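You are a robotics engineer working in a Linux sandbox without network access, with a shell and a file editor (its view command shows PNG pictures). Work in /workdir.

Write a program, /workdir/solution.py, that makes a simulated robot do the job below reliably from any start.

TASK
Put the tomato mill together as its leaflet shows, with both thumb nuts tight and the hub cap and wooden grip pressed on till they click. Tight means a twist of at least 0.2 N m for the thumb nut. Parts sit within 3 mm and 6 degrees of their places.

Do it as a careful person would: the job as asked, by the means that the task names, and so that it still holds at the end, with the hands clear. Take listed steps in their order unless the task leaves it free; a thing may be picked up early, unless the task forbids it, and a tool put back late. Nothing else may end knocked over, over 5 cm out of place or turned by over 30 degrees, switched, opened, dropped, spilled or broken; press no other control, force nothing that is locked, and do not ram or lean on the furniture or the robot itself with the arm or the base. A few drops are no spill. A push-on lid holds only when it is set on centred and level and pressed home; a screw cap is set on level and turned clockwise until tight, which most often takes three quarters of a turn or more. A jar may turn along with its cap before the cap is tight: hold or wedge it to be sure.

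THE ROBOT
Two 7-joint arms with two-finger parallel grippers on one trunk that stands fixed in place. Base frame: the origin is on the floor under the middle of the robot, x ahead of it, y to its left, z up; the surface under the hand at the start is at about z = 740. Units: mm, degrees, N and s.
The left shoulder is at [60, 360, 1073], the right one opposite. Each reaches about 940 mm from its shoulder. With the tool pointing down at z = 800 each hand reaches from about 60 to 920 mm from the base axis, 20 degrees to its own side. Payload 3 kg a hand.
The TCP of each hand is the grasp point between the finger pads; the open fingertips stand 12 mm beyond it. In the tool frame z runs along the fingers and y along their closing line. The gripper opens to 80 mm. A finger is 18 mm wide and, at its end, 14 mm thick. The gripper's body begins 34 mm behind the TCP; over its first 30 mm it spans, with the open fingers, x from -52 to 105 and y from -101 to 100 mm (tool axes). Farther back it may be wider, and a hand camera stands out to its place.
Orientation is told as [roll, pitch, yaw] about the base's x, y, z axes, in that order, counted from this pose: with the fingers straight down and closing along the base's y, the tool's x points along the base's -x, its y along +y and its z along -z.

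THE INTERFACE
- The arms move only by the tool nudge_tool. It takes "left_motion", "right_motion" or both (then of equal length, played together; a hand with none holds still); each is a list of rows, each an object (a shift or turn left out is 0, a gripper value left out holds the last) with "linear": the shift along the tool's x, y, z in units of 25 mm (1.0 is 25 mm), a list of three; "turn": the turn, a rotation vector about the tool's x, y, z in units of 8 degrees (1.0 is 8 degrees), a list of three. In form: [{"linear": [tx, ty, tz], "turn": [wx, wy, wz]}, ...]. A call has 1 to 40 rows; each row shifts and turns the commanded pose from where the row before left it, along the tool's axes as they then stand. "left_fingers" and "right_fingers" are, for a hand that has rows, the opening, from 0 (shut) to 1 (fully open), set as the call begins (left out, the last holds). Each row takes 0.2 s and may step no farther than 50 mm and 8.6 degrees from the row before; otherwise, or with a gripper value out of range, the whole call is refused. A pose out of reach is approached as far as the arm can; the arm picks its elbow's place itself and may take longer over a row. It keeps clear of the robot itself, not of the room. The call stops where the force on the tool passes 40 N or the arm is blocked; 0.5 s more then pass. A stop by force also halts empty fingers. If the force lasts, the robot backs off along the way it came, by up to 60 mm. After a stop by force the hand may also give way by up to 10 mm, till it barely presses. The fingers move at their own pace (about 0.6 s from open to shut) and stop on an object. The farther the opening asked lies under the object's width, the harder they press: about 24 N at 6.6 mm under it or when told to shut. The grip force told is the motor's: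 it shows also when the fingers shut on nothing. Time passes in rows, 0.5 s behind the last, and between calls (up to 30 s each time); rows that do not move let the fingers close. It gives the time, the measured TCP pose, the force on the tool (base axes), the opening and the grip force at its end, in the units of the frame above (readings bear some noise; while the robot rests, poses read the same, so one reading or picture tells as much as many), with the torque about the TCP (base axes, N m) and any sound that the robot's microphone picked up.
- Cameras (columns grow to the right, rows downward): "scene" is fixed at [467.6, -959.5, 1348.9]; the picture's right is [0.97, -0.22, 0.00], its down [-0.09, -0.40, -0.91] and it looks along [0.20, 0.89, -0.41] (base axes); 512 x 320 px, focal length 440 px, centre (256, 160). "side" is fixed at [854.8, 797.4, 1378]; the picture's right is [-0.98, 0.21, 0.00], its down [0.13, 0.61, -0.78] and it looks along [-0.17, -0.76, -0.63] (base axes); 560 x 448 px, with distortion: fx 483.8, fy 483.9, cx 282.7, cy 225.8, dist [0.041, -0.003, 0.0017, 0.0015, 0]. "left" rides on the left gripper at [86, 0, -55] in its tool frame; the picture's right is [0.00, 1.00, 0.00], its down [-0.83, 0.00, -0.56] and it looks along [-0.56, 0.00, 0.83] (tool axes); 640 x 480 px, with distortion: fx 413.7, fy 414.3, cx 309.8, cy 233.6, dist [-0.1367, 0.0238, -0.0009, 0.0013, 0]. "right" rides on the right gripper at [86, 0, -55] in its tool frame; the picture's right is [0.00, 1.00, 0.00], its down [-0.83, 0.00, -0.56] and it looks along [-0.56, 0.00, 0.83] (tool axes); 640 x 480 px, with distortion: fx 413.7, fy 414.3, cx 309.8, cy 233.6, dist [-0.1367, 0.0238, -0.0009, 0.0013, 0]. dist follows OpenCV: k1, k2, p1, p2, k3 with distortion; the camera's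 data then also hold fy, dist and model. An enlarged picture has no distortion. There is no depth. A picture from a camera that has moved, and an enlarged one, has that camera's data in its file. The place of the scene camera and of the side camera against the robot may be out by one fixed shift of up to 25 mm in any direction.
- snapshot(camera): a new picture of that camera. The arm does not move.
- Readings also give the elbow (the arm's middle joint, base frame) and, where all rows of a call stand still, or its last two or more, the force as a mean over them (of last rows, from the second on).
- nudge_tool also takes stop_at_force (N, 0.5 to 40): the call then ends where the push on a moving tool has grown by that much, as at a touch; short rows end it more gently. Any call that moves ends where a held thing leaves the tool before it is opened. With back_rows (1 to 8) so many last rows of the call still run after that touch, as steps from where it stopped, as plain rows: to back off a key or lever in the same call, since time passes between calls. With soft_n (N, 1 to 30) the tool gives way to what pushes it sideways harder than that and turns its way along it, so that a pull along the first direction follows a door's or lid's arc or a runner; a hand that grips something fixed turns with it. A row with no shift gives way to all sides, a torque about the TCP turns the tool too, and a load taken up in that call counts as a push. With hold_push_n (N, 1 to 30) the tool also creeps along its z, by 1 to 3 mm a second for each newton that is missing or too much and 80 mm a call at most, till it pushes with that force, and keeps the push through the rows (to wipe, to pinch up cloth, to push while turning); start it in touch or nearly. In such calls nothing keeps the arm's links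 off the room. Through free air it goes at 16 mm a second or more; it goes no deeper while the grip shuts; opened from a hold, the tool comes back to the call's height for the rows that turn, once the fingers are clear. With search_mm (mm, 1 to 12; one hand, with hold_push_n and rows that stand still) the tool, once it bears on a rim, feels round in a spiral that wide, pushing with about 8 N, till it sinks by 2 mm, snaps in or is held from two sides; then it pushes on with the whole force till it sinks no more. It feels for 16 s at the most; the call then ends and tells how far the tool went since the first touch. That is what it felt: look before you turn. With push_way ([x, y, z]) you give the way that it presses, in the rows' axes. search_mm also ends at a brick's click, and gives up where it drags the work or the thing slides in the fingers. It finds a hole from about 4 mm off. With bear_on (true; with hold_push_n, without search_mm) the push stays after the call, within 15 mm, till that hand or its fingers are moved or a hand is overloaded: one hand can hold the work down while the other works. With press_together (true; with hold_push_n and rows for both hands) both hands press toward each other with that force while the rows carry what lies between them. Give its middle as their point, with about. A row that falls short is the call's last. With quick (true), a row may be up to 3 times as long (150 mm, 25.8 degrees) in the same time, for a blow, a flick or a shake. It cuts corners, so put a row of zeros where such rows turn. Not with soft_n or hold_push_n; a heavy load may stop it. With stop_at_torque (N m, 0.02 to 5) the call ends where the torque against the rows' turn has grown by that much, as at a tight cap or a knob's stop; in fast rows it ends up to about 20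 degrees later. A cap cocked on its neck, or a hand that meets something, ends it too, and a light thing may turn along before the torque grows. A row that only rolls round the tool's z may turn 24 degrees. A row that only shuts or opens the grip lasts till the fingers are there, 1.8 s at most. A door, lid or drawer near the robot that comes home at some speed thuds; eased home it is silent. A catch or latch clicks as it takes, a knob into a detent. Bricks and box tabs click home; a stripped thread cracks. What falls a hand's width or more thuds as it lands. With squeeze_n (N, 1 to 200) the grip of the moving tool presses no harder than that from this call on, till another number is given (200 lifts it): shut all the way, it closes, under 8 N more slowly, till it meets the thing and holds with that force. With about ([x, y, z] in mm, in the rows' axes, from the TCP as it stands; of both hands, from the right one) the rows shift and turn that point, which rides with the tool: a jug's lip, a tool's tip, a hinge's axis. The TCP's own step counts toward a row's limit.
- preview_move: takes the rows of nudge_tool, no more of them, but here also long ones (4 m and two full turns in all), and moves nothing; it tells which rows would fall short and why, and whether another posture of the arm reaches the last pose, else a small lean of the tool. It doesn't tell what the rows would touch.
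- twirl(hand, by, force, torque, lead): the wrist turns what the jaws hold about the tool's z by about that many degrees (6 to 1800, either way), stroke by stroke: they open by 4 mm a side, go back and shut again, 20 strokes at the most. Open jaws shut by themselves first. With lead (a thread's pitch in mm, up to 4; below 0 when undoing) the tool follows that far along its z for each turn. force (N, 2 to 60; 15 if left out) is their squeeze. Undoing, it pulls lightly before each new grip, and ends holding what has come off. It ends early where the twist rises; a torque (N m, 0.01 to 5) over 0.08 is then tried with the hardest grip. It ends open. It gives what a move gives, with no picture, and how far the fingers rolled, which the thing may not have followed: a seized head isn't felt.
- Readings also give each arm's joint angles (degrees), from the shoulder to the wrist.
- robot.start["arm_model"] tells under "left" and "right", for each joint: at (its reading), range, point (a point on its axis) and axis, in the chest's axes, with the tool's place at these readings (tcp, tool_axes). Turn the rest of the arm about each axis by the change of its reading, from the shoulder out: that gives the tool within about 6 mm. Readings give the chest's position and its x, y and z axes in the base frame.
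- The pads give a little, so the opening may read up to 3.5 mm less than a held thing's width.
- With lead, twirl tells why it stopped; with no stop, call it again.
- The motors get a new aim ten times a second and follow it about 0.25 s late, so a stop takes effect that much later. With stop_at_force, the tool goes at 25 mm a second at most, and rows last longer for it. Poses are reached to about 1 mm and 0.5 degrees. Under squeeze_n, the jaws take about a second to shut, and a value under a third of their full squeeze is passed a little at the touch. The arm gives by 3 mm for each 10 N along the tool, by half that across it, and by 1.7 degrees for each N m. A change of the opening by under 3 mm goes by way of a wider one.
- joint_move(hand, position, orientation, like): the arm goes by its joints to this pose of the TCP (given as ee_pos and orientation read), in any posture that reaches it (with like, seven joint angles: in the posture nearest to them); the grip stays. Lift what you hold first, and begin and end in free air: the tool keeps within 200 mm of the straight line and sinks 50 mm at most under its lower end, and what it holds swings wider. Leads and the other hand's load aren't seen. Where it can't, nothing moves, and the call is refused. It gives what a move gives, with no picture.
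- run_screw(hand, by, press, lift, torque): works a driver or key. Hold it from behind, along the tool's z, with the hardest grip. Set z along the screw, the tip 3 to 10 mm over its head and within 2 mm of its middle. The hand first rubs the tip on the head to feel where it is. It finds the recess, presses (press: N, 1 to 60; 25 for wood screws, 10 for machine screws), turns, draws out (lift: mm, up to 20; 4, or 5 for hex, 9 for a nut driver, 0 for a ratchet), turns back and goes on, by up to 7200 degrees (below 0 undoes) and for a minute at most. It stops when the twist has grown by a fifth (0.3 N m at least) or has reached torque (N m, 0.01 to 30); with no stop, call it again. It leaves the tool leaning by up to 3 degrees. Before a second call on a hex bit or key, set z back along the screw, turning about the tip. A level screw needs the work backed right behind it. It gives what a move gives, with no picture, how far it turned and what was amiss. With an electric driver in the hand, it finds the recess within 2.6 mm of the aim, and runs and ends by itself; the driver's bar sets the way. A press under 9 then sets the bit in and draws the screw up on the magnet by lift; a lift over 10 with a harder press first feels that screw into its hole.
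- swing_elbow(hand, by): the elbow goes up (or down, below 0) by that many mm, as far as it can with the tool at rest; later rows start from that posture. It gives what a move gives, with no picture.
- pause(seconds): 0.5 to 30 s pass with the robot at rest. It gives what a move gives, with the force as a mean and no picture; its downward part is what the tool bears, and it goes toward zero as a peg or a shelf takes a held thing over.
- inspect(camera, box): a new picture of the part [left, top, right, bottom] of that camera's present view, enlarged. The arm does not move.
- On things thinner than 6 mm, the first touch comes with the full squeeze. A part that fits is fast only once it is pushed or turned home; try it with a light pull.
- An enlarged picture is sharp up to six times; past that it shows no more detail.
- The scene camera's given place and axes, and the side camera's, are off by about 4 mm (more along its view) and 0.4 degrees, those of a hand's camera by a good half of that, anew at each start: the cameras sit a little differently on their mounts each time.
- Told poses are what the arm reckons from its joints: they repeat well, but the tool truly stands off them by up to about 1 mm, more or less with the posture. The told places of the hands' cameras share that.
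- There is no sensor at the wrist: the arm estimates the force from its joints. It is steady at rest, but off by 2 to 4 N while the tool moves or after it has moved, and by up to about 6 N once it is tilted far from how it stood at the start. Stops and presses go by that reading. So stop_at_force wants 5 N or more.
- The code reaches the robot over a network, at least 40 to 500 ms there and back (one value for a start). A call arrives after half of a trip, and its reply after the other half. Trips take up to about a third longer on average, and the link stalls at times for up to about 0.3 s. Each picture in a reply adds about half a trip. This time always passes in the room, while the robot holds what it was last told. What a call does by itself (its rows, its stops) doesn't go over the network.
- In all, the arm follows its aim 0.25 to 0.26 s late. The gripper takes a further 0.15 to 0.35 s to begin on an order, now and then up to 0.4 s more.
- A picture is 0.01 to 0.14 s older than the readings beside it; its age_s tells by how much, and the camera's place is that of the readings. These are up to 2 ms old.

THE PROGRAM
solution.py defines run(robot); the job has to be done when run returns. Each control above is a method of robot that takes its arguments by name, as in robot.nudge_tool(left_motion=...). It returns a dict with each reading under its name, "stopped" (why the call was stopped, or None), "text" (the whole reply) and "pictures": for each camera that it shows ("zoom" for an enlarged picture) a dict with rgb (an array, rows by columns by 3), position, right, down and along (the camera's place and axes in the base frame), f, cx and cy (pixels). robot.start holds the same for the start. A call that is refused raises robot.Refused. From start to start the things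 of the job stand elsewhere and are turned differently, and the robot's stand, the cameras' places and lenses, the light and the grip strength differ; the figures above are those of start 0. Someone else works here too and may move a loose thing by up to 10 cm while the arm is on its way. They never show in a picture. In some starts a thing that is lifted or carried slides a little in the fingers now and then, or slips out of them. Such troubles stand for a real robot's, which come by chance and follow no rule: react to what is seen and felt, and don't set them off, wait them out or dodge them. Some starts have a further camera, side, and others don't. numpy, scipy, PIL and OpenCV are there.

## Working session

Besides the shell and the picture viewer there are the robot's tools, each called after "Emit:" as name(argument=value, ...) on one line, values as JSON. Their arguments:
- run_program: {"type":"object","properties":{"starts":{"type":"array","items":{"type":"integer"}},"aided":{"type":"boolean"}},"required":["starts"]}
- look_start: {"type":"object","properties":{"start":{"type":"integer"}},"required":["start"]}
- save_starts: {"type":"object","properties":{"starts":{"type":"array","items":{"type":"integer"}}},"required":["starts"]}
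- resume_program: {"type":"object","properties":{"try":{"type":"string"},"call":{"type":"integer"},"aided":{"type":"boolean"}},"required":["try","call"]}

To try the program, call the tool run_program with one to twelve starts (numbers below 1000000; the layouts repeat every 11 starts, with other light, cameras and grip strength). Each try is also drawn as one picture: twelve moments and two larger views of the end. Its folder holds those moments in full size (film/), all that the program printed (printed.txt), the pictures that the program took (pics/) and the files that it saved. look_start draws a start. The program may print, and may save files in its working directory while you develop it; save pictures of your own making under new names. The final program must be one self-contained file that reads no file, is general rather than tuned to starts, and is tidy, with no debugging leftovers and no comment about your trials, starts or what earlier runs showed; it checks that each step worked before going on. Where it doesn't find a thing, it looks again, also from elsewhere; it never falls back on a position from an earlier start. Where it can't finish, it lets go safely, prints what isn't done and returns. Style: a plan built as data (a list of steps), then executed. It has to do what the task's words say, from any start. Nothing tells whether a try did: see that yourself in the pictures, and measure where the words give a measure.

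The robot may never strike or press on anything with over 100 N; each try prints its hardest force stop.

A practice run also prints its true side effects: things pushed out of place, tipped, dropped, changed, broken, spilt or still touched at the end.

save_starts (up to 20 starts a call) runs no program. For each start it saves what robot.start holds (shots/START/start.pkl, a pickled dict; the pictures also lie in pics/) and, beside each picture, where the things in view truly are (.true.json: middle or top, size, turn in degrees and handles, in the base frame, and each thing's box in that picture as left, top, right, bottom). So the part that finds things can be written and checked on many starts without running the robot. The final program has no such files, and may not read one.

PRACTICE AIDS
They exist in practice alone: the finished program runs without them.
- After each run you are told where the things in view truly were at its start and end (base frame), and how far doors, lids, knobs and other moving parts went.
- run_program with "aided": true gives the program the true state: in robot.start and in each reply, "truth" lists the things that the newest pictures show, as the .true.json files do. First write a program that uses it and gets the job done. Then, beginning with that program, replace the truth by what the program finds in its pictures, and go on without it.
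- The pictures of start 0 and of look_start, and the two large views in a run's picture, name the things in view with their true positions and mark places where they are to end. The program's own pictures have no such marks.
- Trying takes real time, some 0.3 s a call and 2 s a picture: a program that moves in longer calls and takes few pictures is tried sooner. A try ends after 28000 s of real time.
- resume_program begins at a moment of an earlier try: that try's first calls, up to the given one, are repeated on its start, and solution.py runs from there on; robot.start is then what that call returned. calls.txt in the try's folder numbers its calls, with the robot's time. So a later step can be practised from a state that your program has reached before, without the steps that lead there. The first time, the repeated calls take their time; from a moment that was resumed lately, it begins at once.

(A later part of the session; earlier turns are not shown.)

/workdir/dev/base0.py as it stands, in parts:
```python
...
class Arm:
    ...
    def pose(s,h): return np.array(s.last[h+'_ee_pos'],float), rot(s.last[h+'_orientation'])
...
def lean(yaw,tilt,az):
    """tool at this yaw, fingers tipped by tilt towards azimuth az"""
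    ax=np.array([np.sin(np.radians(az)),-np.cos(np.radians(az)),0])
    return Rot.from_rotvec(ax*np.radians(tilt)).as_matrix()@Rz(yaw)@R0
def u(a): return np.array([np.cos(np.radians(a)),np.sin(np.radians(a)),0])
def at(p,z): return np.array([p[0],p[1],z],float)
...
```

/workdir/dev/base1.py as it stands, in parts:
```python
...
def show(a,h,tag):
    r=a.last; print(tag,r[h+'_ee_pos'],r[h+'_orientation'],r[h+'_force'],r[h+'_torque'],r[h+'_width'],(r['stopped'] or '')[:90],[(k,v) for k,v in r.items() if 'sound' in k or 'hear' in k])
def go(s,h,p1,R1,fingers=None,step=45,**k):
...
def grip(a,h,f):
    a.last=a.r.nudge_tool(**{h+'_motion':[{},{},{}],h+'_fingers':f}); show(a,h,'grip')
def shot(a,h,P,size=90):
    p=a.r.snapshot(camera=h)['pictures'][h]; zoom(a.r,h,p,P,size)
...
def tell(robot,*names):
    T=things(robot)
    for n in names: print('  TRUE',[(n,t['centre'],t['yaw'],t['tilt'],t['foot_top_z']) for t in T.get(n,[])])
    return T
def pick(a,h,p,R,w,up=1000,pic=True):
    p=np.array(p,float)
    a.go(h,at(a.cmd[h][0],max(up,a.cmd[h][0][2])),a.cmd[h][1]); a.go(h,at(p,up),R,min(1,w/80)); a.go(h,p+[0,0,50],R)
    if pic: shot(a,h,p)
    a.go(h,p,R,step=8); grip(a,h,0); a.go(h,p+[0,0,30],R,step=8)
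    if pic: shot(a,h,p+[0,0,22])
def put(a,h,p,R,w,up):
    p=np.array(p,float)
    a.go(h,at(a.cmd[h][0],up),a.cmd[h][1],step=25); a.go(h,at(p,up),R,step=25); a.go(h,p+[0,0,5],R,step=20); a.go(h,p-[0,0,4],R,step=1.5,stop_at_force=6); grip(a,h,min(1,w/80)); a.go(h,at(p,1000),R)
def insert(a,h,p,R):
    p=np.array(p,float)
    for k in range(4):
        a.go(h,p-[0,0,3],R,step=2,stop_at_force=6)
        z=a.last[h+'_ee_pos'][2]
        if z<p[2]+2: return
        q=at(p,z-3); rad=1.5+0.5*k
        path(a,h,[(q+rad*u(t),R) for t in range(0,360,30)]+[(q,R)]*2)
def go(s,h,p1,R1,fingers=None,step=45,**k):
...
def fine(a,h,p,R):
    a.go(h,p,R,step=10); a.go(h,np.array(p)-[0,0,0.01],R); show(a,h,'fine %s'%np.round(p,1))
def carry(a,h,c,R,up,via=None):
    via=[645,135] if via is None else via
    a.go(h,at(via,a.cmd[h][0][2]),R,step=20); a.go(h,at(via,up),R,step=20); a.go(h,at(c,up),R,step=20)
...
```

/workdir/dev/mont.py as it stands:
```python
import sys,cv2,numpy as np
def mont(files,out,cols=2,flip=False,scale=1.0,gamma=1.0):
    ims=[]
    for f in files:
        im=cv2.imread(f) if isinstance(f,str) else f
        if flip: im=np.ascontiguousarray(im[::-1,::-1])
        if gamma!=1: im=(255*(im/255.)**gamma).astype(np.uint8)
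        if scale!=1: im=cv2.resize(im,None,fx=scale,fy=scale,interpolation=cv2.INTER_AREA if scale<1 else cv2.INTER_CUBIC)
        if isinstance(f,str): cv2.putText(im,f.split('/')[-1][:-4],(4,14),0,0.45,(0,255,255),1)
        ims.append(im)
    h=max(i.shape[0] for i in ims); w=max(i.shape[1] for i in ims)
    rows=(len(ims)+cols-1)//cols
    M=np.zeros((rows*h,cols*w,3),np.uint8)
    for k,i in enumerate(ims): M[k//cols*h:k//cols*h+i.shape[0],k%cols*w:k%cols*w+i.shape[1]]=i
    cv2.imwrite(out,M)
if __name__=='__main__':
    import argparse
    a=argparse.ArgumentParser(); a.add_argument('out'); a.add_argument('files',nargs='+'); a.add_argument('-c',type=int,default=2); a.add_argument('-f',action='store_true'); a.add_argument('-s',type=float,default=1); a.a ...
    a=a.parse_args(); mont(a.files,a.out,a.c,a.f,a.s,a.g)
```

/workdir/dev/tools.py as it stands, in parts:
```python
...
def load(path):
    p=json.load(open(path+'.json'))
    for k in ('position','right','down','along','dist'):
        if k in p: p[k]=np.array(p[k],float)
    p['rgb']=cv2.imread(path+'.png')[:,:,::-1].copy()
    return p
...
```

Emit:
resume_program(try="014_start0", call=400, aided=true)

```text
start 0: the program ran to its end; ended at 616 s after 41 calls; force stops 0; side effects: none; picture: runs/015_start0/film.png
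truly, at the start (base frame, mm): mill stand middle [819.0, 119.0, 828.0], turned -89.0 degrees; catch cup middle [705.0, 332.0, 766.0], turned -82.0 degrees; mill bowl middle [860.0, 332.0, 765.0], turned -90.0 degrees; sieve disc middle [878.0, -37.0, 750.0], turned -85.0 degrees; paddle spindle middle [768.0, -77.0, 791.0], turned -83.0 degrees; steel spring middle [789.0, -148.0, 760.0], turned -71.0 degrees; bridge bar middle [700.0, 154.0, 746.0], turned -98.0 degrees; spacer sleeve middle [580.0, 129.0, 751.0], turned -86.0 degrees; spacer sleeve middle [604.0, 188.0, 751.0], turned -55.0 degrees; crank arm middle [672.0, -78.0, 754.0], turned -56.0 degrees; thumb nut middle [628.0, 68.0, 747.0], turned -33.0 degrees; thumb nut middle [709.0, 14.0, 747.0], turned -19.0 degrees; hub cap middle [719.0, -163.0, 747.0], turned -124.0 degrees; wooden grip middle [876.0, -149.0, 758.0], turned -91.0 degrees; drying rod middle [810.0, -222.0, 758.0], turned -90.0 degrees; drying rod middle [810.0, -249.0, 758.0], turned -90.0 degrees
truly, at the end (base frame, mm): mill stand middle [778.0, 191.0, 828.0], turned -102.0 degrees; catch cup middle [777.0, 193.0, 784.0], turned -104.0 degrees; mill bowl middle [778.0, 191.0, 843.0], turned -102.0 degrees; sieve disc middle [778.0, 192.0, 831.0], turned -118.0 degrees; paddle spindle middle [776.0, 196.0, 875.0], turned -96.0 degrees; steel spring middle [778.0, 193.0, 868.0], turned -64.0 degrees; bridge bar middle [576.0, 330.0, 746.0], turned -90.0 degrees; spacer sleeve middle [603.0, -145.0, 750.0], turned 66.0 degrees; spacer sleeve middle [794.0, 268.0, 879.0], turned -42.0 degrees; crank arm middle [792.0, 157.0, 854.0], turned -72.0 degrees; thumb nut middle [628.0, 68.0, 747.0], turned -33.0 degrees; thumb nut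 middle [709.0, 14.0, 747.0], turned -19.0 degrees; hub cap middle [621.0, -29.0, 747.0], turned -124.0 degrees; wooden grip middle [561.0, -224.0, 758.0], turned -91.0 degrees; mill leaflet middle [1054.0, 85.0, 873.0], turned -89.0 degrees; notched rail middle [650.0, -530.0, 751.0], turned -90.0 degrees
twirl 580 [764.1, 215.5, 932.5] [0.1, 0.1, -0.2] [-3.2, -0.2, 1.5] [0.04, -0.36, 0.04] 0.0 the jaws are shut, and hold nothing []
    ['fingers rolled: 0.0', 'strokes: 0', 'stopped: the jaws are shut, and hold nothing']
  TRUE [('thumb nut', [628.0, 68.0, 747.0], -33.0, 0, [740.0, 754.0]), ('thumb nut', [709.0, 14.0, 747.0], -19.0, 0, [740.0, 754.0])]
twirl 583 [764.1, 215.5, 932.5] [0.1, 0.1, -0.2] [-2.9, -0.2, 1.7] [0.05, -0.35, 0.04] 0.0 the jaws are shut, and hold nothing []
    ['fingers rolled: 0.0', 'strokes: 0', 'stopped: the jaws are shut, and hold nothing']
  TRUE [('thumb nut', [628.0, 68.0, 747.0], -33.0, 0, [740.0, 754.0]), ('thumb nut', [709.0, 14.0, 747.0], -19.0, 0, [740.0, 754.0])]
twirl 585 [764.1, 215.5, 932.5] [0.1, 0.1, -0.2] [-2.0, 0.4, 1.0] [-0.02, -0.29, 0.06] 0.0 the jaws are shut, and hold nothing []
    ['fingers rolled: 0.0', 'strokes: 0', 'stopped: the jaws are shut, and hold nothing']
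  TRUE [('thumb nut', [628.0, 68.0, 747.0], -33.0, 0, [740.0, 754.0]), ('thumb nut', [709.0, 14.0, 747.0], -19.0, 0, [740.0, 754.0])]
twirl 588 [764.1, 215.6, 932.5] [0.1, 0.1, -0.2] [-2.4, 0.7, 0.8] [-0.08, -0.35, 0.06] 0.0 the jaws are shut, and hold nothing []
    ['fingers rolled: 0.0', 'strokes: 0', 'stopped: the jaws are shut, and hold nothing']
  TRUE [('thumb nut', [628.0, 68.0, 747.0], -33.0, 0, [740.0, 754.0]), ('thumb nut', [709.0, 14.0, 747.0], -19.0, 0, [740.0, 754.0])]
  TRUE [('bridge bar', [576.0, 330.0, 746.0], -90.0, 0, [740.0, 752.0])]
  TRUE [('crank arm', [672.0, -78.0, 754.0], -56.0, 0, [740.0, 768.0])]
  TRUE [('paddle spindle', [765.0, 138.0, 875.0], -89.0, 0, [824.0, 926.0])]
grip [659.6, -59.9, 755.1] [0.1, 0.1, -55.9] [-1.8, 0.2, 0.6] [0.01, -0.31, 0.05] 24.5  []
drift [-2.8 -5.7 -0.1]
drift [2.8 5.9 0.1]
fine [766.2 134.6 946. ] [765.9, 134.1, 945.8] [0.0, -0.1, -89.9] [-2.4, -1.0, 0.1] [0.17, -0.33, 0.1] 24.5  []
grip [766.1, 133.4, 916.9] [0.0, -0.1, -89.9] [-1.6, 0.3, -0.3] [-0.04, -0.32, 0.01] 40.3  []
  TRUE [('crank arm', [792.0, 157.0, 854.0], -72.0, 91, [820.0, 888.0])]
  TRUE [('paddle spindle', [776.0, 196.0, 875.0], -96.0, 0, [824.0, 926.0])]
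```

```bash
cd /workdir; cut -c1-600 runs/015_start0/printed.txt | sed 's/stopped in row//; s/the force on the tool changed.*//' | head -12; tail -1 runs/015_start0/calls.txt
```

```text
twirl 580 [764.1, 215.5, 932.5] [0.1, 0.1, -0.2] [-3.2, -0.2, 1.5] [0.04, -0.36, 0.04] 0.0 the jaws are shut, and hold nothing []
    ['fingers rolled: 0.0', 'strokes: 0', 'stopped: the jaws are shut, and hold nothing']
  TRUE [('thumb nut', [628.0, 68.0, 747.0], -33.0, 0, [740.0, 754.0]), ('thumb nut', [709.0, 14.0, 747.0], -19.0, 0, [740.0, 754.0])]
twirl 583 [764.1, 215.5, 932.5] [0.1, 0.1, -0.2] [-2.9, -0.2, 1.7] [0.05, -0.35, 0.04] 0.0 the jaws are shut, and hold nothing []
    ['fingers rolled: 0.0', 'strokes: 0', 'stopped: the jaws are shut, and hold nothing']
  TRUE [('thumb nut', [628.0, 68.0, 747.0], -33.0, 0, [740.0, 754.0]), ('thumb nut', [709.0, 14.0, 747.0], -19.0, 0, [740.0, 754.0])]
twirl 585 [764.1, 215.5, 932.5] [0.1, 0.1, -0.2] [-2.0, 0.4, 1.0] [-0.02, -0.29, 0.06] 0.0 the jaws are shut, and hold nothing []
    ['fingers rolled: 0.0', 'strokes: 0', 'stopped: the jaws are shut, and hold nothing']
  TRUE [('thumb nut', [628.0, 68.0, 747.0], -33.0, 0, [740.0, 754.0]), ('thumb nut', [709.0, 14.0, 747.0], -19.0, 0, [740.0, 754.0])]
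twirl 588 [764.1, 215.6, 932.5] [0.1, 0.1, -0.2] [-2.4, 0.7, 0.8] [-0.08, -0.35, 0.06] 0.0 the jaws are shut, and hold nothing []
    ['fingers rolled: 0.0', 'strokes: 0', 'stopped: the jaws are shut, and hold nothing']
  TRUE [('thumb nut', [628.0, 68.0, 747.0], -33.0, 0, [740.0, 754.0]), ('thumb nut', [709.0, 14.0, 747.0], -19.0, 0, [740.0, 754.0])]
441 616.3 s snapshot
```

```bash
cd /workdir; cat > dev/t1.py <<'EOF'
def extra(r): print('   ',[l for l in r['text'].split('\n') if not l.startswith(('left_','right_','chest','time'))][:6])
def press(a,h,p,R):
    for f in (10,20,30):
        a.go(h,np.array(p)-[0,0,12],R,step=1.5,stop_at_force=f); show(a,h,'press %d'%f); extra(a.last)
        if 'click' in a.last['text']: return
def run(robot):
    a=Arm(robot); L='left'; Rr='right'
    R=lean(0,0,0); p=np.array([817.6,197,0])
    pick(a,L,[628,68,755],R,50,pic=False)
    carry(a,L,p,R,950,[660,197]); fine(a,L,at(p,935),R); shot(a,L,at(p,918),70)
    insert(a,L,at(p,924),R)
    for k in range(4):
        a.last=robot.twirl(hand=L,by=1800,force=15,torque=0.3,lead=1.25); show(a,L,'twirl %.0f'%a.last['time_s']); extra(a.last); tell(robot,'thumb nut')
        if a.last['fingers rolled']<1000: break
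    a.cmd[L]=a.pose(L); a.go(L,a.cmd[L][0]+[0,0,40],a.cmd[L][1]); shot(a,L,at(p,905),70); a.go(L,[600,300,1000],R)
    s=[772,-80]
    for y in (7,97):
        R=lean(y,0,0); a.go(Rr,at(s,900),R,0.5); a.go(Rr,at(s,814),R,step=15); grip(a,Rr,0); grip(a,Rr,0.5); a.go(Rr,at(s,900),R)
    T=tell(robot,'paddle spindle')
    R=lean(0,0,0); a.go(Rr,[700,-150,950],lean(100,0,0))
    R=lean(194,25,14); pick(a,Rr,[876,-149,767],R,50,900,pic=False); put(a,Rr,[640,-180,767],R,50,850)
    a.go(Rr,[640,-180,950],lean(100,0,0)); R=lean(0,0,0)
    pin=at([672,-78],0)+26*u(-56); hub=at([672,-78],0)-22*u(-56)
    pick(a,Rr,[640,-180,772],R,50,900,pic=False); R=lean(90,0,0); a.go(Rr,at(a.cmd[Rr][0],830),R); a.go(Rr,at(pin,830),R,step=20); fine(a,Rr,at(pin,805),R); shot(a,Rr,at(pin,775),70)
    a.go(Rr,at(pin,770),R,step=1.5,stop_at_force=6); extra(a.last); press(a,Rr,at(pin,784),R); grip(a,Rr,0.5); a.go(Rr,at(pin,830),R); shot(a,Rr,at(pin,765),90)
    tell(robot,'wooden grip','crank arm')
    R=lean(-56,0,0); pick(a,Rr,at(hub,756),R,50,900,pic=False); a.go(Rr,at(hub,880),R,step=20); R=lean(-83,0,0); a.go(Rr,at(s,880),R,step=20); fine(a,Rr,at(s,863),R); shot(a,Rr,at(s,842),70)
    insert(a,Rr,at(s,837.5),R); grip(a,Rr,0.5); a.go(Rr,at(s,890),R); shot(a,Rr,at(s,830),100)
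    tell(robot,'wooden grip','crank arm','paddle spindle')
    R=lean(0,0,0); pick(a,Rr,[719,-163,754.5],R,45,920,pic=False); a.go(Rr,[690,-163,790],R); a.go(Rr,[690,-163,900],R,step=20); R=lean(-60,0,0); a.go(Rr,at(s,900),R,step=20); fine(a,Rr,at(s,862),R); shot(a,Rr,at(s,842),70)
    a.go(Rr,at(s,840),R,step=1.5,stop_at_force=6); extra(a.last); press(a,Rr,at(s,848),R); grip(a,Rr,0.5); a.go(Rr,at(s,900),R); shot(a,Rr,at(s,835),90)
    tell(robot,'wooden grip','crank arm','paddle spindle','hub cap')
EOF
cat dev/base0.py dev/base1.py dev/t1.py > solution.py
```

```text
(no output)
```

Emit:
run_program(starts=[0], aided=true)

```text
start 0: the program ran to its end; ended at 305 s after 121 calls; force stops 0; side effects: none; picture: runs/016_start0/film.png
truly, at the start (base frame, mm): mill stand middle [819.0, 119.0, 828.0], turned -89.0 degrees; catch cup middle [705.0, 332.0, 766.0], turned -82.0 degrees; mill bowl middle [860.0, 332.0, 765.0], turned -90.0 degrees; sieve disc middle [878.0, -37.0, 750.0], turned -85.0 degrees; paddle spindle middle [768.0, -77.0, 791.0], turned -83.0 degrees; steel spring middle [789.0, -148.0, 760.0], turned -71.0 degrees; bridge bar middle [700.0, 154.0, 746.0], turned -98.0 degrees; spacer sleeve middle [580.0, 129.0, 751.0], turned -86.0 degrees; spacer sleeve middle [604.0, 188.0, 751.0], turned -55.0 degrees; crank arm middle [672.0, -78.0, 754.0], turned -56.0 degrees; thumb nut middle [628.0, 68.0, 747.0], turned -33.0 degrees; thumb nut middle [709.0, 14.0, 747.0], turned -19.0 degrees; hub cap middle [719.0, -163.0, 747.0], turned -124.0 degrees; wooden grip middle [876.0, -149.0, 758.0], turned -91.0 degrees; drying rod middle [810.0, -222.0, 758.0], turned -90.0 degrees; drying rod middle [810.0, -249.0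, 758.0], turned -90.0 degrees
truly, at the end (base frame, mm): mill stand middle [819.0, 119.0, 828.0], turned -88.0 degrees; catch cup middle [705.0, 332.0, 766.0], turned -82.0 degrees; mill bowl middle [860.0, 332.0, 765.0], turned -90.0 degrees; sieve disc middle [878.0, -37.0, 750.0], turned -85.0 degrees; paddle spindle middle [772.0, -75.0, 791.0], turned -78.0 degrees; steel spring middle [789.0, -148.0, 760.0], turned -71.0 degrees; bridge bar middle [700.0, 154.0, 746.0], turned -98.0 degrees; spacer sleeve middle [580.0, 129.0, 751.0], turned -86.0 degrees; spacer sleeve middle [604.0, 188.0, 751.0], turned -55.0 degrees; crank arm middle [780.0, -101.0, 835.0], turned -78.0 degrees; thumb nut middle [817.0, 197.0, 909.0], turned 113.0 degrees; thumb nut middle [709.0, 14.0, 747.0], turned -19.0 degrees; hub cap middle [775.0, -78.0, 842.0], turned 176.0 degrees; wooden grip middle [785.0, -126.0, 851.0], turned -22.0 degrees; drying rod middle [810.0, -222.0, 758.0], turned -90.0 degrees; drying rod middle [810.0, -249.0, 758.0], turned -90.0 degrees
le spindle', [769.0, -76.0, 791.0], -77.0, 0, [740.0, 843.0])]
grip [718.3, -162.3, 755.4] [0.2, 0.0, 0.1] [-0.2, -3.1, 1.6] [0.33, 0.0, 0.13] 19.8  []
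fine [772. -80. 862.] [771.7, -78.7, 862.0] [0.0, 0.0, -59.6] [0.1, -2.2, -1.9] [0.19, 0.03, 0.18] 19.8  []
STOP [772.1, -78.4, 851.0] [0.0, 0.0, -59.6] [-2.1, -2.0, 0.1] [0.07, -0.35, 0.02] 19.8 stopped in row 12 (right hand): the force on the tool changed by as much as was asked; the []
    ["right joints allow a turn about the tool's z of: [40.0, -310.0]", "stopped in row 12 (right hand): the force on the tool changed by as much as was asked; the commanded pose now lies on the row's line, as far along as the tool got"]
STOP [772.1, -78.5, 849.8] [0.0, 0.0, -59.6] [0.1, -1.9, -1.5] [0.01, -0.07, -0.01] 20.0 stopped in row 6 (right hand): the force on the tool changed by as much as was asked; the  [('heard', 'snap')]
press 10 [772.1, -78.5, 849.8] [0.0, 0.0, -59.6] [0.1, -1.9, -1.5] [0.01, -0.07, -0.01] 20.0 stopped in row 6 (right hand): the force on the tool changed by as much as was asked; the  [('heard', 'snap')]
    ["right joints allow a turn about the tool's z of: [40.0, -310.0]", 'heard: snap', "stopped in row 6 (right hand): the force on the tool changed by as much as was asked; the commanded pose now lies on the row's line, as far along as the tool got"]
STOP [772.5, -78.3, 849.5] [0.1, 0.0, -59.6] [0.5, -2.1, 1.7] [0.34, -0.06, 0.04] 20.0 stopped in row 10 (right hand): the force on the tool changed by as much as was asked; the []
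press 20 [772.5, -78.3, 849.5] [0.1, 0.0, -59.6] [0.5, -2.1, 1.7] [0.34, -0.06, 0.04] 20.0 stopped in row 10 (right hand): the force on the tool changed by as much as was asked; the []
    ["right joints allow a turn about the tool's z of: [40.0, -310.0]", "stopped in row 10 (right hand): the force on the tool changed by as much as was asked; the commanded pose now lies on the row's line, as far along as the tool got"]
press 30 [772.7, -78.4, 849.5] [0.3, -0.1, -59.6] [-5.8, -3.1, 21.1] [-0.08, -0.02, 0.09] 20.0  []
    ["right joints allow a turn about the tool's z of: [40.0, -310.0]"]
grip [773.4, -78.8, 849.6] [0.4, -0.2, -59.6] [-0.2, -2.9, -0.7] [0.23, -0.12, 0.17] 40.0  []
  TRUE [('wooden grip', [785.0, -126.0, 851.0], -22.0, 2, [832.0, 869.0])]
  TRUE [('crank arm', [780.0, -101.0, 835.0], -78.0, 2, [820.0, 851.0])]
  TRUE [('paddle spindle', [772.0, -75.0, 791.0], -78.0, 0, [740.0, 843.0])]
  TRUE [('hub cap', [775.0, -78.0, 842.0], 176.0, 0, [834.0, 849.0])]
```

```bash
cd /workdir; cut -c1-400 runs/016_start0/printed.txt | sed 's/stopped in row//; s/the force on the tool changed.*//' | head -42; tail -1 runs/016_start0/calls.txt
```

```text
grip [628.3, 67.8, 755.5] [0.0, 0.0, 0.0] [-3.0, 1.1, 1.9] [-0.08, -0.41, -0.02] 26.3  []
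fine [817.6 197.  935. ] [817.9, 197.1, 935.0] [0.0, 0.0, 0.0] [-1.8, -0.1, 0.3] [0.11, -0.23, -0.03] 26.3  []
STOP [817.8, 197.3, 924.9] [0.0, 0.0, 0.0] [-2.0, -1.3, 2.4] [0.17, -0.28, -0.01] 26.3  7 (left hand): 
twirl 87 [816.9, 196.9, 921.2] [-0.7, 0.2, 149.6] [-2.1, -0.5, 0.5] [0.03, -0.36, 0.0] 41.6  []
    ['fingers rolled: 1110.0', 'strokes: 7']
  TRUE [('thumb nut', [817.0, 197.0, 913.0], -65.0, 0, [906.0, 920.0]), ('thumb nut', [709.0, 14.0, 747.0], -19.0, 0, [740.0, 754.0])]
twirl 150 [816.5, 197.4, 918.3] [-0.2, 0.5, 149.2] [-1.3, 1.0, 0.8] [-0.04, -0.29, -0.04] 41.2  []
    ['fingers rolled: 900.0', 'strokes: 6']
  TRUE [('thumb nut', [817.0, 197.0, 909.0], 113.0, 0, [902.0, 916.0]), ('thumb nut', [709.0, 14.0, 747.0], -19.0, 0, [740.0, 754.0])]
drift [156.5 -74.3 -30.3]
grip [772.1, -79.8, 813.8] [-0.1, 0.0, 6.8] [0.0, -2.8, -0.2] [0.34, -0.05, 0.02] 13.7  []
grip [772.1, -79.8, 813.8] [-0.1, 0.0, 6.8] [0.3, -2.5, 0.3] [0.34, 0.01, -0.04] 39.8  []
grip [772.0, -80.3, 814.3] [0.1, 0.2, 97.0] [-0.2, -1.5, -1.8] [0.05, -0.07, -0.01] 13.7  []
grip [772.0, -80.3, 814.3] [0.1, 0.2, 97.0] [-0.4, -2.0, -2.1] [0.09, -0.15, 0.0] 39.8  []
  TRUE [('paddle spindle', [769.0, -77.0, 791.0], -83.0, 0, [740.0, 842.0])]
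grip [876.7, -149.5, 767.3] [0.1, 25.0, -166.0] [1.0, -2.5, -1.0] [0.23, 0.18, 0.18] 23.8  []
STOP [641.1, -180.0, 767.2] [0.1, 25.1, -166.1] [-1.3, -1.7, -0.7] [0.04, -0.14, 0.34] 23.8  6 (right hand): 
grip [641.1, -179.9, 767.3] [0.1, 25.1, -166.0] [-0.4, -1.9, -1.0] [-0.1, -0.13, 0.35] 49.7  []
drift [ 2.  -0.5  0.2]
grip [638.9, -180.0, 773.2] [0.2, 0.0, 0.3] [-0.7, -2.1, -1.5] [0.19, -0.16, -0.09] 23.9  []
fine [686.5 -99.6 805. ] [685.8, -99.1, 805.9] [0.1, 0.1, 90.0] [-0.9, -1.9, -0.1] [0.33, -0.24, 0.09] 23.9  []
STOP [685.8, -99.8, 785.2] [0.2, 0.1, 90.0] [1.1, -1.0, 0.2] [-0.03, 0.26, 0.12] 23.9  16 (right hand): 
    ["right joints allow a turn about the tool's z of: [210.0, -170.0]", 'heard: snap', " 16 (right hand): 
STOP [686.3, -99.7, 785.1] [0.2, 0.1, 90.0] [0.6, -1.3, 0.1] [-0.02, 0.05, 0.04] 23.9  6 (right hand): 
press 10 [686.3, -99.7, 785.1] [0.2, 0.1, 90.0] [0.6, -1.3, 0.1] [-0.02, 0.05, 0.04] 23.9  6 (right hand): 
    ["right joints allow a turn about the tool's z of: [210.0, -170.0]", " 6 (right hand): 
STOP [686.7, -98.8, 783.4] [-0.2, -0.1, 90.0] [-0.5, -1.6, -0.5] [0.14, -0.17, 0.09] 23.9  9 (right hand): 
press 20 [686.7, -98.8, 783.4] [-0.2, -0.1, 90.0] [-0.5, -1.6, -0.5] [0.14, -0.17, 0.09] 23.9  9 (right hand): 
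    ["right joints allow a turn about the tool's z of: [210.0, -170.0]", " 9 (right hand): 
press 30 [686.9, -98.7, 782.9] [-0.5, -0.2, 90.1] [-5.7, -4.2, 19.1] [0.23, -0.11, 0.02] 24.1  []
    ["right joints allow a turn about the tool's z of: [210.0, -170.0]"]
grip [687.2, -98.9, 782.6] [-0.5, -0.2, 90.1] [-0.6, -2.3, -0.3] [0.24, 0.03, 0.03] 40.1  []
  TRUE [('wooden grip', [687.0, -98.0, 770.0], 0.0, 0, [752.0, 788.0])]
  TRUE [('crank arm', [673.0, -77.0, 754.0], -56.0, 0, [740.0, 768.0])]
grip [658.6, -59.7, 756.5] [0.0, 0.2, -55.8] [0.4, -3.0, 0.4] [0.26, 0.1, 0.0] 24.5  []
fine [772. -80. 863.] [771.3, -79.9, 863.4] [-0.1, 0.0, -82.7] [-0.8, -2.5, -2.0] [0.36, -0.08, 0.03] 24.5  []
STOP [771.8, -79.5, 858.0] [-0.1, 0.0, -82.7] [-0.2, -2.2, -1.0] [0.21, -0.13, -0.01] 24.5  6 (right hand): 
path [771.7, -79.7, 855.5] [-0.1, 0.0, -82.7] [-1.9, -2.4, -2.7] [0.23, -0.37, 0.01] 24.5  []
STOP [771.5, -79.0, 848.6] [-0.1, -0.1, -82.8] [0.0, -1.7, 0.7] [0.04, -0.1, 0.07] 24.5  7 (right hand): 
path [771.2, -79.2, 847.8] [0.0, -0.1, -82.7] [-1.4, -2.5, 2.8] [0.24, -0.16, -0.09] 24.5  []
STOP [771.1, -79.1, 846.4] [-0.1, 0.0, -82.7] [-1.1, -1.7, -1.9] [0.17, -0.16, -0.07] 24.5  4 (right hand): 
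path [770.9, -80.0, 844.1] [-0.1, -0.2, -82.8] [-0.7, -1.3, -1.4] [-0.04, -0.2, 0.01] 24.5  []
121 304.6 s snapshot
```

```bash
cd /workdir; P=runs/008_start0/pics; python3 dev/mont.py v/a.png $P/012_zoom.png $P/013_zoom.png $P/017_zoom.png $P/018_zoom.png -c 2 -g 0.6; for k in 012 013 017 018; do cut -c1-250 $P/${k}_zoom.json; echo; done; python3 - <<'EOF'
import json,glob,collections
z=collections.Counter()
for f in glob.glob('/workdir/shots/*/pics/000_left.true.json'):
    for t in json.load(open(f))['things']:
        if t['name']=='mill stand': z[t['foot_top_z'][0]]+=1
print(z)
EOF
```

```text
{"position": [469.5, -249.9, 925.7], "right": [-0.0036, 1.0, -0.0024], "down": [0.9952, 0.0033, -0.0977], "along": [-0.0977, -0.0028, -0.9953], "f": 1013.2, "cx": 875.3, "cy": -214.7, "age_s": 0.021}

{"position": [469.5, -249.9, 925.7], "right": [-0.0036, 1.0, -0.0024], "down": [0.9952, 0.0033, -0.0977], "along": [-0.0977, -0.0028, -0.9952], "f": 1024.2, "cx": -234.3, "cy": -216.7, "age_s": 0.024}

{"position": [469.6, -249.9, 925.7], "right": [-0.0036, 1.0, -0.0024], "down": [0.9952, 0.0034, -0.0977], "along": [-0.0977, -0.0027, -0.9952], "f": 1076.3, "cx": 658.0, "cy": -226.0, "age_s": 0.045}

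{"position": [469.5, -249.9, 925.7], "right": [-0.0037, 1.0, -0.0024], "down": [0.9952, 0.0034, -0.0977], "along": [-0.0977, -0.0027, -0.9952], "f": 1083.7, "cx": -16.0, "cy": -227.5, "age_s": 0.028}

Counter({740.0: 20})
```

View /workdir/v/a.png

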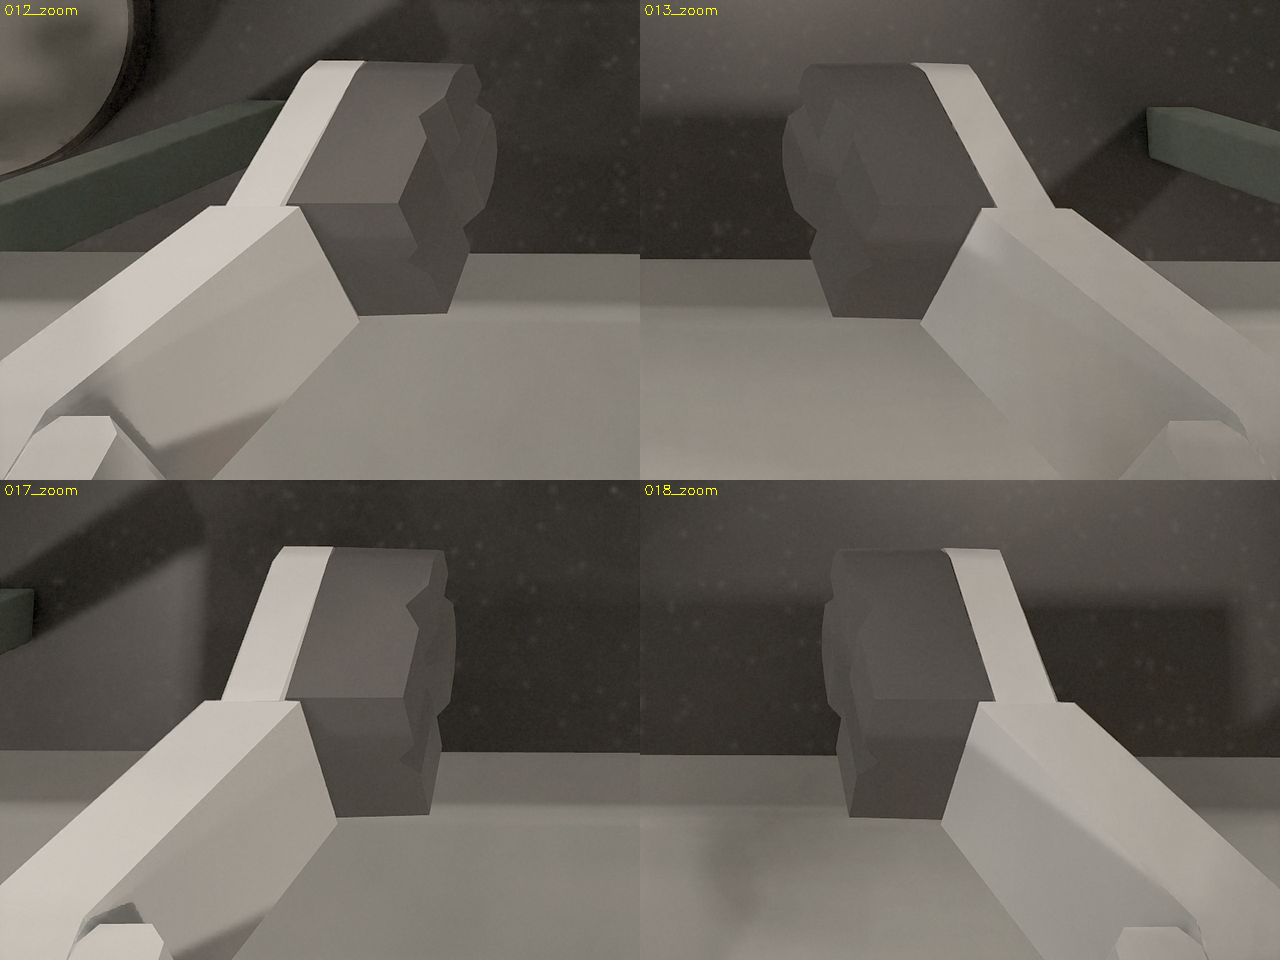

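```bash
cd /workdir; cat > dev/fing.py <<'EOF'
import numpy as np,json
from scipy.optimize import least_squares
P='runs/008_start0/pics/'
obs={'012':(-1,79.9,dict(A=(318,61),A2=(304,75),B=(364,62),C=(473,64),D=(399,204),E=(288,204),F=(447,313),G=(358,316),H=(298,207),I=(211,206),J=(360,322),K=(227,205),L=(46,410))),
'017':(-1,40.0,dict(A=(284,67),A2=(273,80),B=(333,67),C=(444,71),D=(403,218),E=(286,218),F=(430,334),G=(336,337),H=(300,222),I=(205,221),J=(337,344),K=(222,220),L=(84,440))),
'013':(1,79.9,dict(A=(328,65),B=(273,63),C=(172,65),D=(239,206),E=(356,206),F=(193,317),G=(283,319),H=(342,208),I=(431,209),J=(281,324),K=(415,208),L=(597,415))),
'018':(1,40.0,dict(A=(359,70),B=(302,68),C=(196,70),D=(234,219),E=(355,220),F=(210,337),G=(303,339),H=(340,223),I=(434,223),J=(301,344),K=(417,222),L=(557,442)))}
from scipy.spatial.transform import Rotation as Rot
names=list(obs['012'][2]); M=np.array([[0,1,0],[-.827,0,-.562],[-.562,0,.827]]); M/=np.linalg.norm(M,axis=1)[:,None]
def res(x):
    c=np.array([86,x[0],-55]); R=M@Rot.from_rotvec([x[1],0,x[2]]).as_matrix(); X=x[3:].reshape(-1,3); r=[]
    for k,(s,w,o) in obs.items():
        j=json.load(open(P+k+'_zoom.json'))
        for n,uv in o.items():
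            p=X[names.index(n)].copy(); p[1]=s*(p[1]+w/2); q=R@(p-c)
            r+=[j['cx']+j['f']*q[0]/q[2]-uv[0],j['cy']+j['f']*q[1]/q[2]-uv[1]]
    return np.array(r)
s=least_squares(res,np.r_[0,0,0,np.tile([5,5,0.],len(names))]); print(s.x[0],np.degrees(s.x[1:3]),np.abs(s.fun).max(),s.fun.std())
for n,p in zip(names,s.x[3:].reshape(-1,3)): print(n,np.round(p,2))
EOF
python3 dev/fing.py; python3 - <<'EOF'
import pickle,numpy as np
from scipy.spatial.transform import Rotation as Rot
for s in range(0,8):
    d=pickle.load(open(f'/workdir/shots/{s}/start.pkl','rb'))
    o=[]
    for h in ('left','right'):
        R=Rot.from_euler('xyz',d[h+'_orientation'],degrees=True).as_matrix()@np.diag([-1,1,-1.]); p=d['pictures'][h]
        o.append((np.round(R.T@(np.array(p['position'])-d[h+'_ee_pos']),1).tolist(),np.round(R.T@p['along'],4).tolist(),np.round(R.T@p['right'],4).tolist()))
    print(s,o)
EOF
```

```text
0.010330364988778942 [0.05901457 0.08957013] 2.2509071421118847 0.8944990571683323
A [ 8.45 14.12 11.25]
A2 [ 8.66 14.45  9.63]
B [ 8.31  9.36 11.46]
C [ 7.1  -0.29 12.19]
D [ 8.42  0.08 -3.88]
E [ 8.97  9.33 -4.27]
F [-8.42 -0.01 -4.18]
G [-8.03  8.05 -4.61]
H [ 9.31  7.98 -4.76]
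I [ 8.96 15.56 -4.51]
J [-8.72  8.   -4.77]
K [ 9.04 14.22 -4.47]
L [ 10.65  17.3  -21.29]
0 [([85.5, 0.7, -54.3], [-0.5624, 0.001, 0.8269], [0.0013, 1.0, -0.0003]), ([85.5, 0.4, -53.1], [-0.5629, 0.0007, 0.8265], [0.001, 1.0, -0.0002])]
1 [([86.2, -0.5, -54.2], [-0.5624, -0.0005, 0.8269], [-0.0014, 1.0, -0.0004]), ([85.8, -0.2, -53.5], [-0.5614, -0.0002, 0.8275], [-0.0005, 1.0, -0.0001])]
2 [([86.3, 0.2, -54.0], [-0.5617, 0.0002, 0.8273], [0.0014, 1.0, 0.0008]), ([85.8, 0.1, -53.3], [-0.5626, 0.0005, 0.8268], [0.0009, 1.0, 0.0001])]
3 [([85.2, -0.9, -54.0], [-0.5632, 0.0002, 0.8263], [-0.0011, 1.0, -0.001]), ([85.4, -0.0, -53.0], [-0.5624, 0.0002, 0.8268], [-0.0005, 1.0, -0.0006])]
4 [([86.2, -0.6, -54.6], [-0.5611, 0.0015, 0.8278], [0.0013, 1.0, -0.0009]), ([85.7, 0.0, -53.4], [-0.5614, 0.0003, 0.8276], [0.0012, 1.0, 0.0003])]
5 [([85.6, 1.0, -54.4], [-0.5619, 0.0001, 0.8272], [0.0007, 1.0, 0.0003]), ([85.6, 0.5, -53.0], [-0.5618, 0.0006, 0.8273], [0.0001, 1.0, -0.0007])]
6 [([86.2, -0.2, -54.3], [-0.5625, -0.0006, 0.8268], [-0.0003, 1.0, 0.0005]), ([85.8, 0.0, -53.3], [-0.5627, -0.0003, 0.8267], [-0.0008, 1.0, -0.0002])]
7 [([84.9, 0.1, -54.6], [-0.5613, 0.002, 0.8276], [-0.0001, 1.0, -0.0024]), ([85.3, 0.2, -53.5], [-0.561, 0.0019, 0.8279], [0.0003, 1.0, -0.0021])]
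```

```bash
cd /workdir; python3 - <<'EOF'
import cv2,numpy as np
ims=[]
for h in ('left','right'):
    row=[]
    for s in range(8):
        im=cv2.imread(f'shots/{s}/pics/000_{h}.png')[330:420,90:170]
        im=cv2.resize(im,None,fx=2,fy=2,interpolation=cv2.INTER_CUBIC); im=(255*(im/255.)**.7).astype(np.uint8)
        cv2.line(im,(0,22),(160,22),(0,255,255),1); cv2.line(im,(70,0),(70,180),(0,255,255),1)
        row.append(im)
    ims.append(np.hstack(row))
cv2.imwrite('v/a.png',np.vstack(ims))
import json
for s in range(0,12,1): 
    j=json.load(open(f'shots/{s}/pics/000_left.json')); print(j['f'],j['cx'],j['cy'],j['dist'][0],end=' | ')
EOF
```

```text
413.7 309.8 233.6 -0.1367 | 413.7 309.8 233.6 -0.1367 | 413.7 309.8 233.6 -0.1367 | 413.7 309.8 233.6 -0.1367 | 413.7 309.8 233.6 -0.1367 | 413.7 309.8 233.6 -0.1367 | 413.7 309.8 233.6 -0.1367 | 413.7 309.8 233.6 -0.1367 | 413.7 309.8 233.6 -0.1367 | 413.7 309.8 233.6 -0.1367 | 413.7 309.8 233.6 -0.1367 | 413.7 309.8 233.6 -0.1367 | 
```

View /workdir/v/a.png

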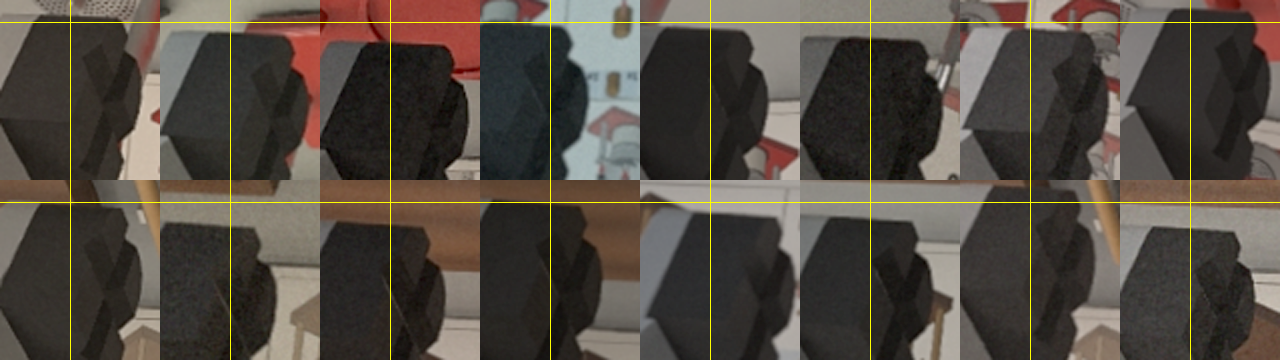

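```bash
cd /workdir; ls runs/014_start0/pics | grep zoom.png | tr '\n' ' '; echo; ls runs/016_start0/pics | grep zoom.png | tr '\n' ' '; python3 dev/mont.py v/a.png $(ls runs/014_start0/pics/*zoom.png) -c 6 -f -s 0.33 -g 0.8;  python3 dev/mont.py v/b.png $(ls runs/016_start0/pics/*zoom.png) -c 4 -f -s 0.5 -g 0.8
```

```text
279_zoom.png 284_zoom.png 296_zoom.png 301_zoom.png 315_zoom.png 321_zoom.png 328_zoom.png 330_zoom.png 346_zoom.png 352_zoom.png 359_zoom.png 361_zoom.png 379_zoom.png 384_zoom.png 391_zoom.png 404_zoom.png 409_zoom.png 416_zoom.png 429_zoom.png 436_zoom.png 441_zoom.png 448_zoom.png 
016_zoom.png 028_zoom.png 073_zoom.png 082_zoom.png 097_zoom.png 110_zoom.png 126_zoom.png 135_zoom.png 
```

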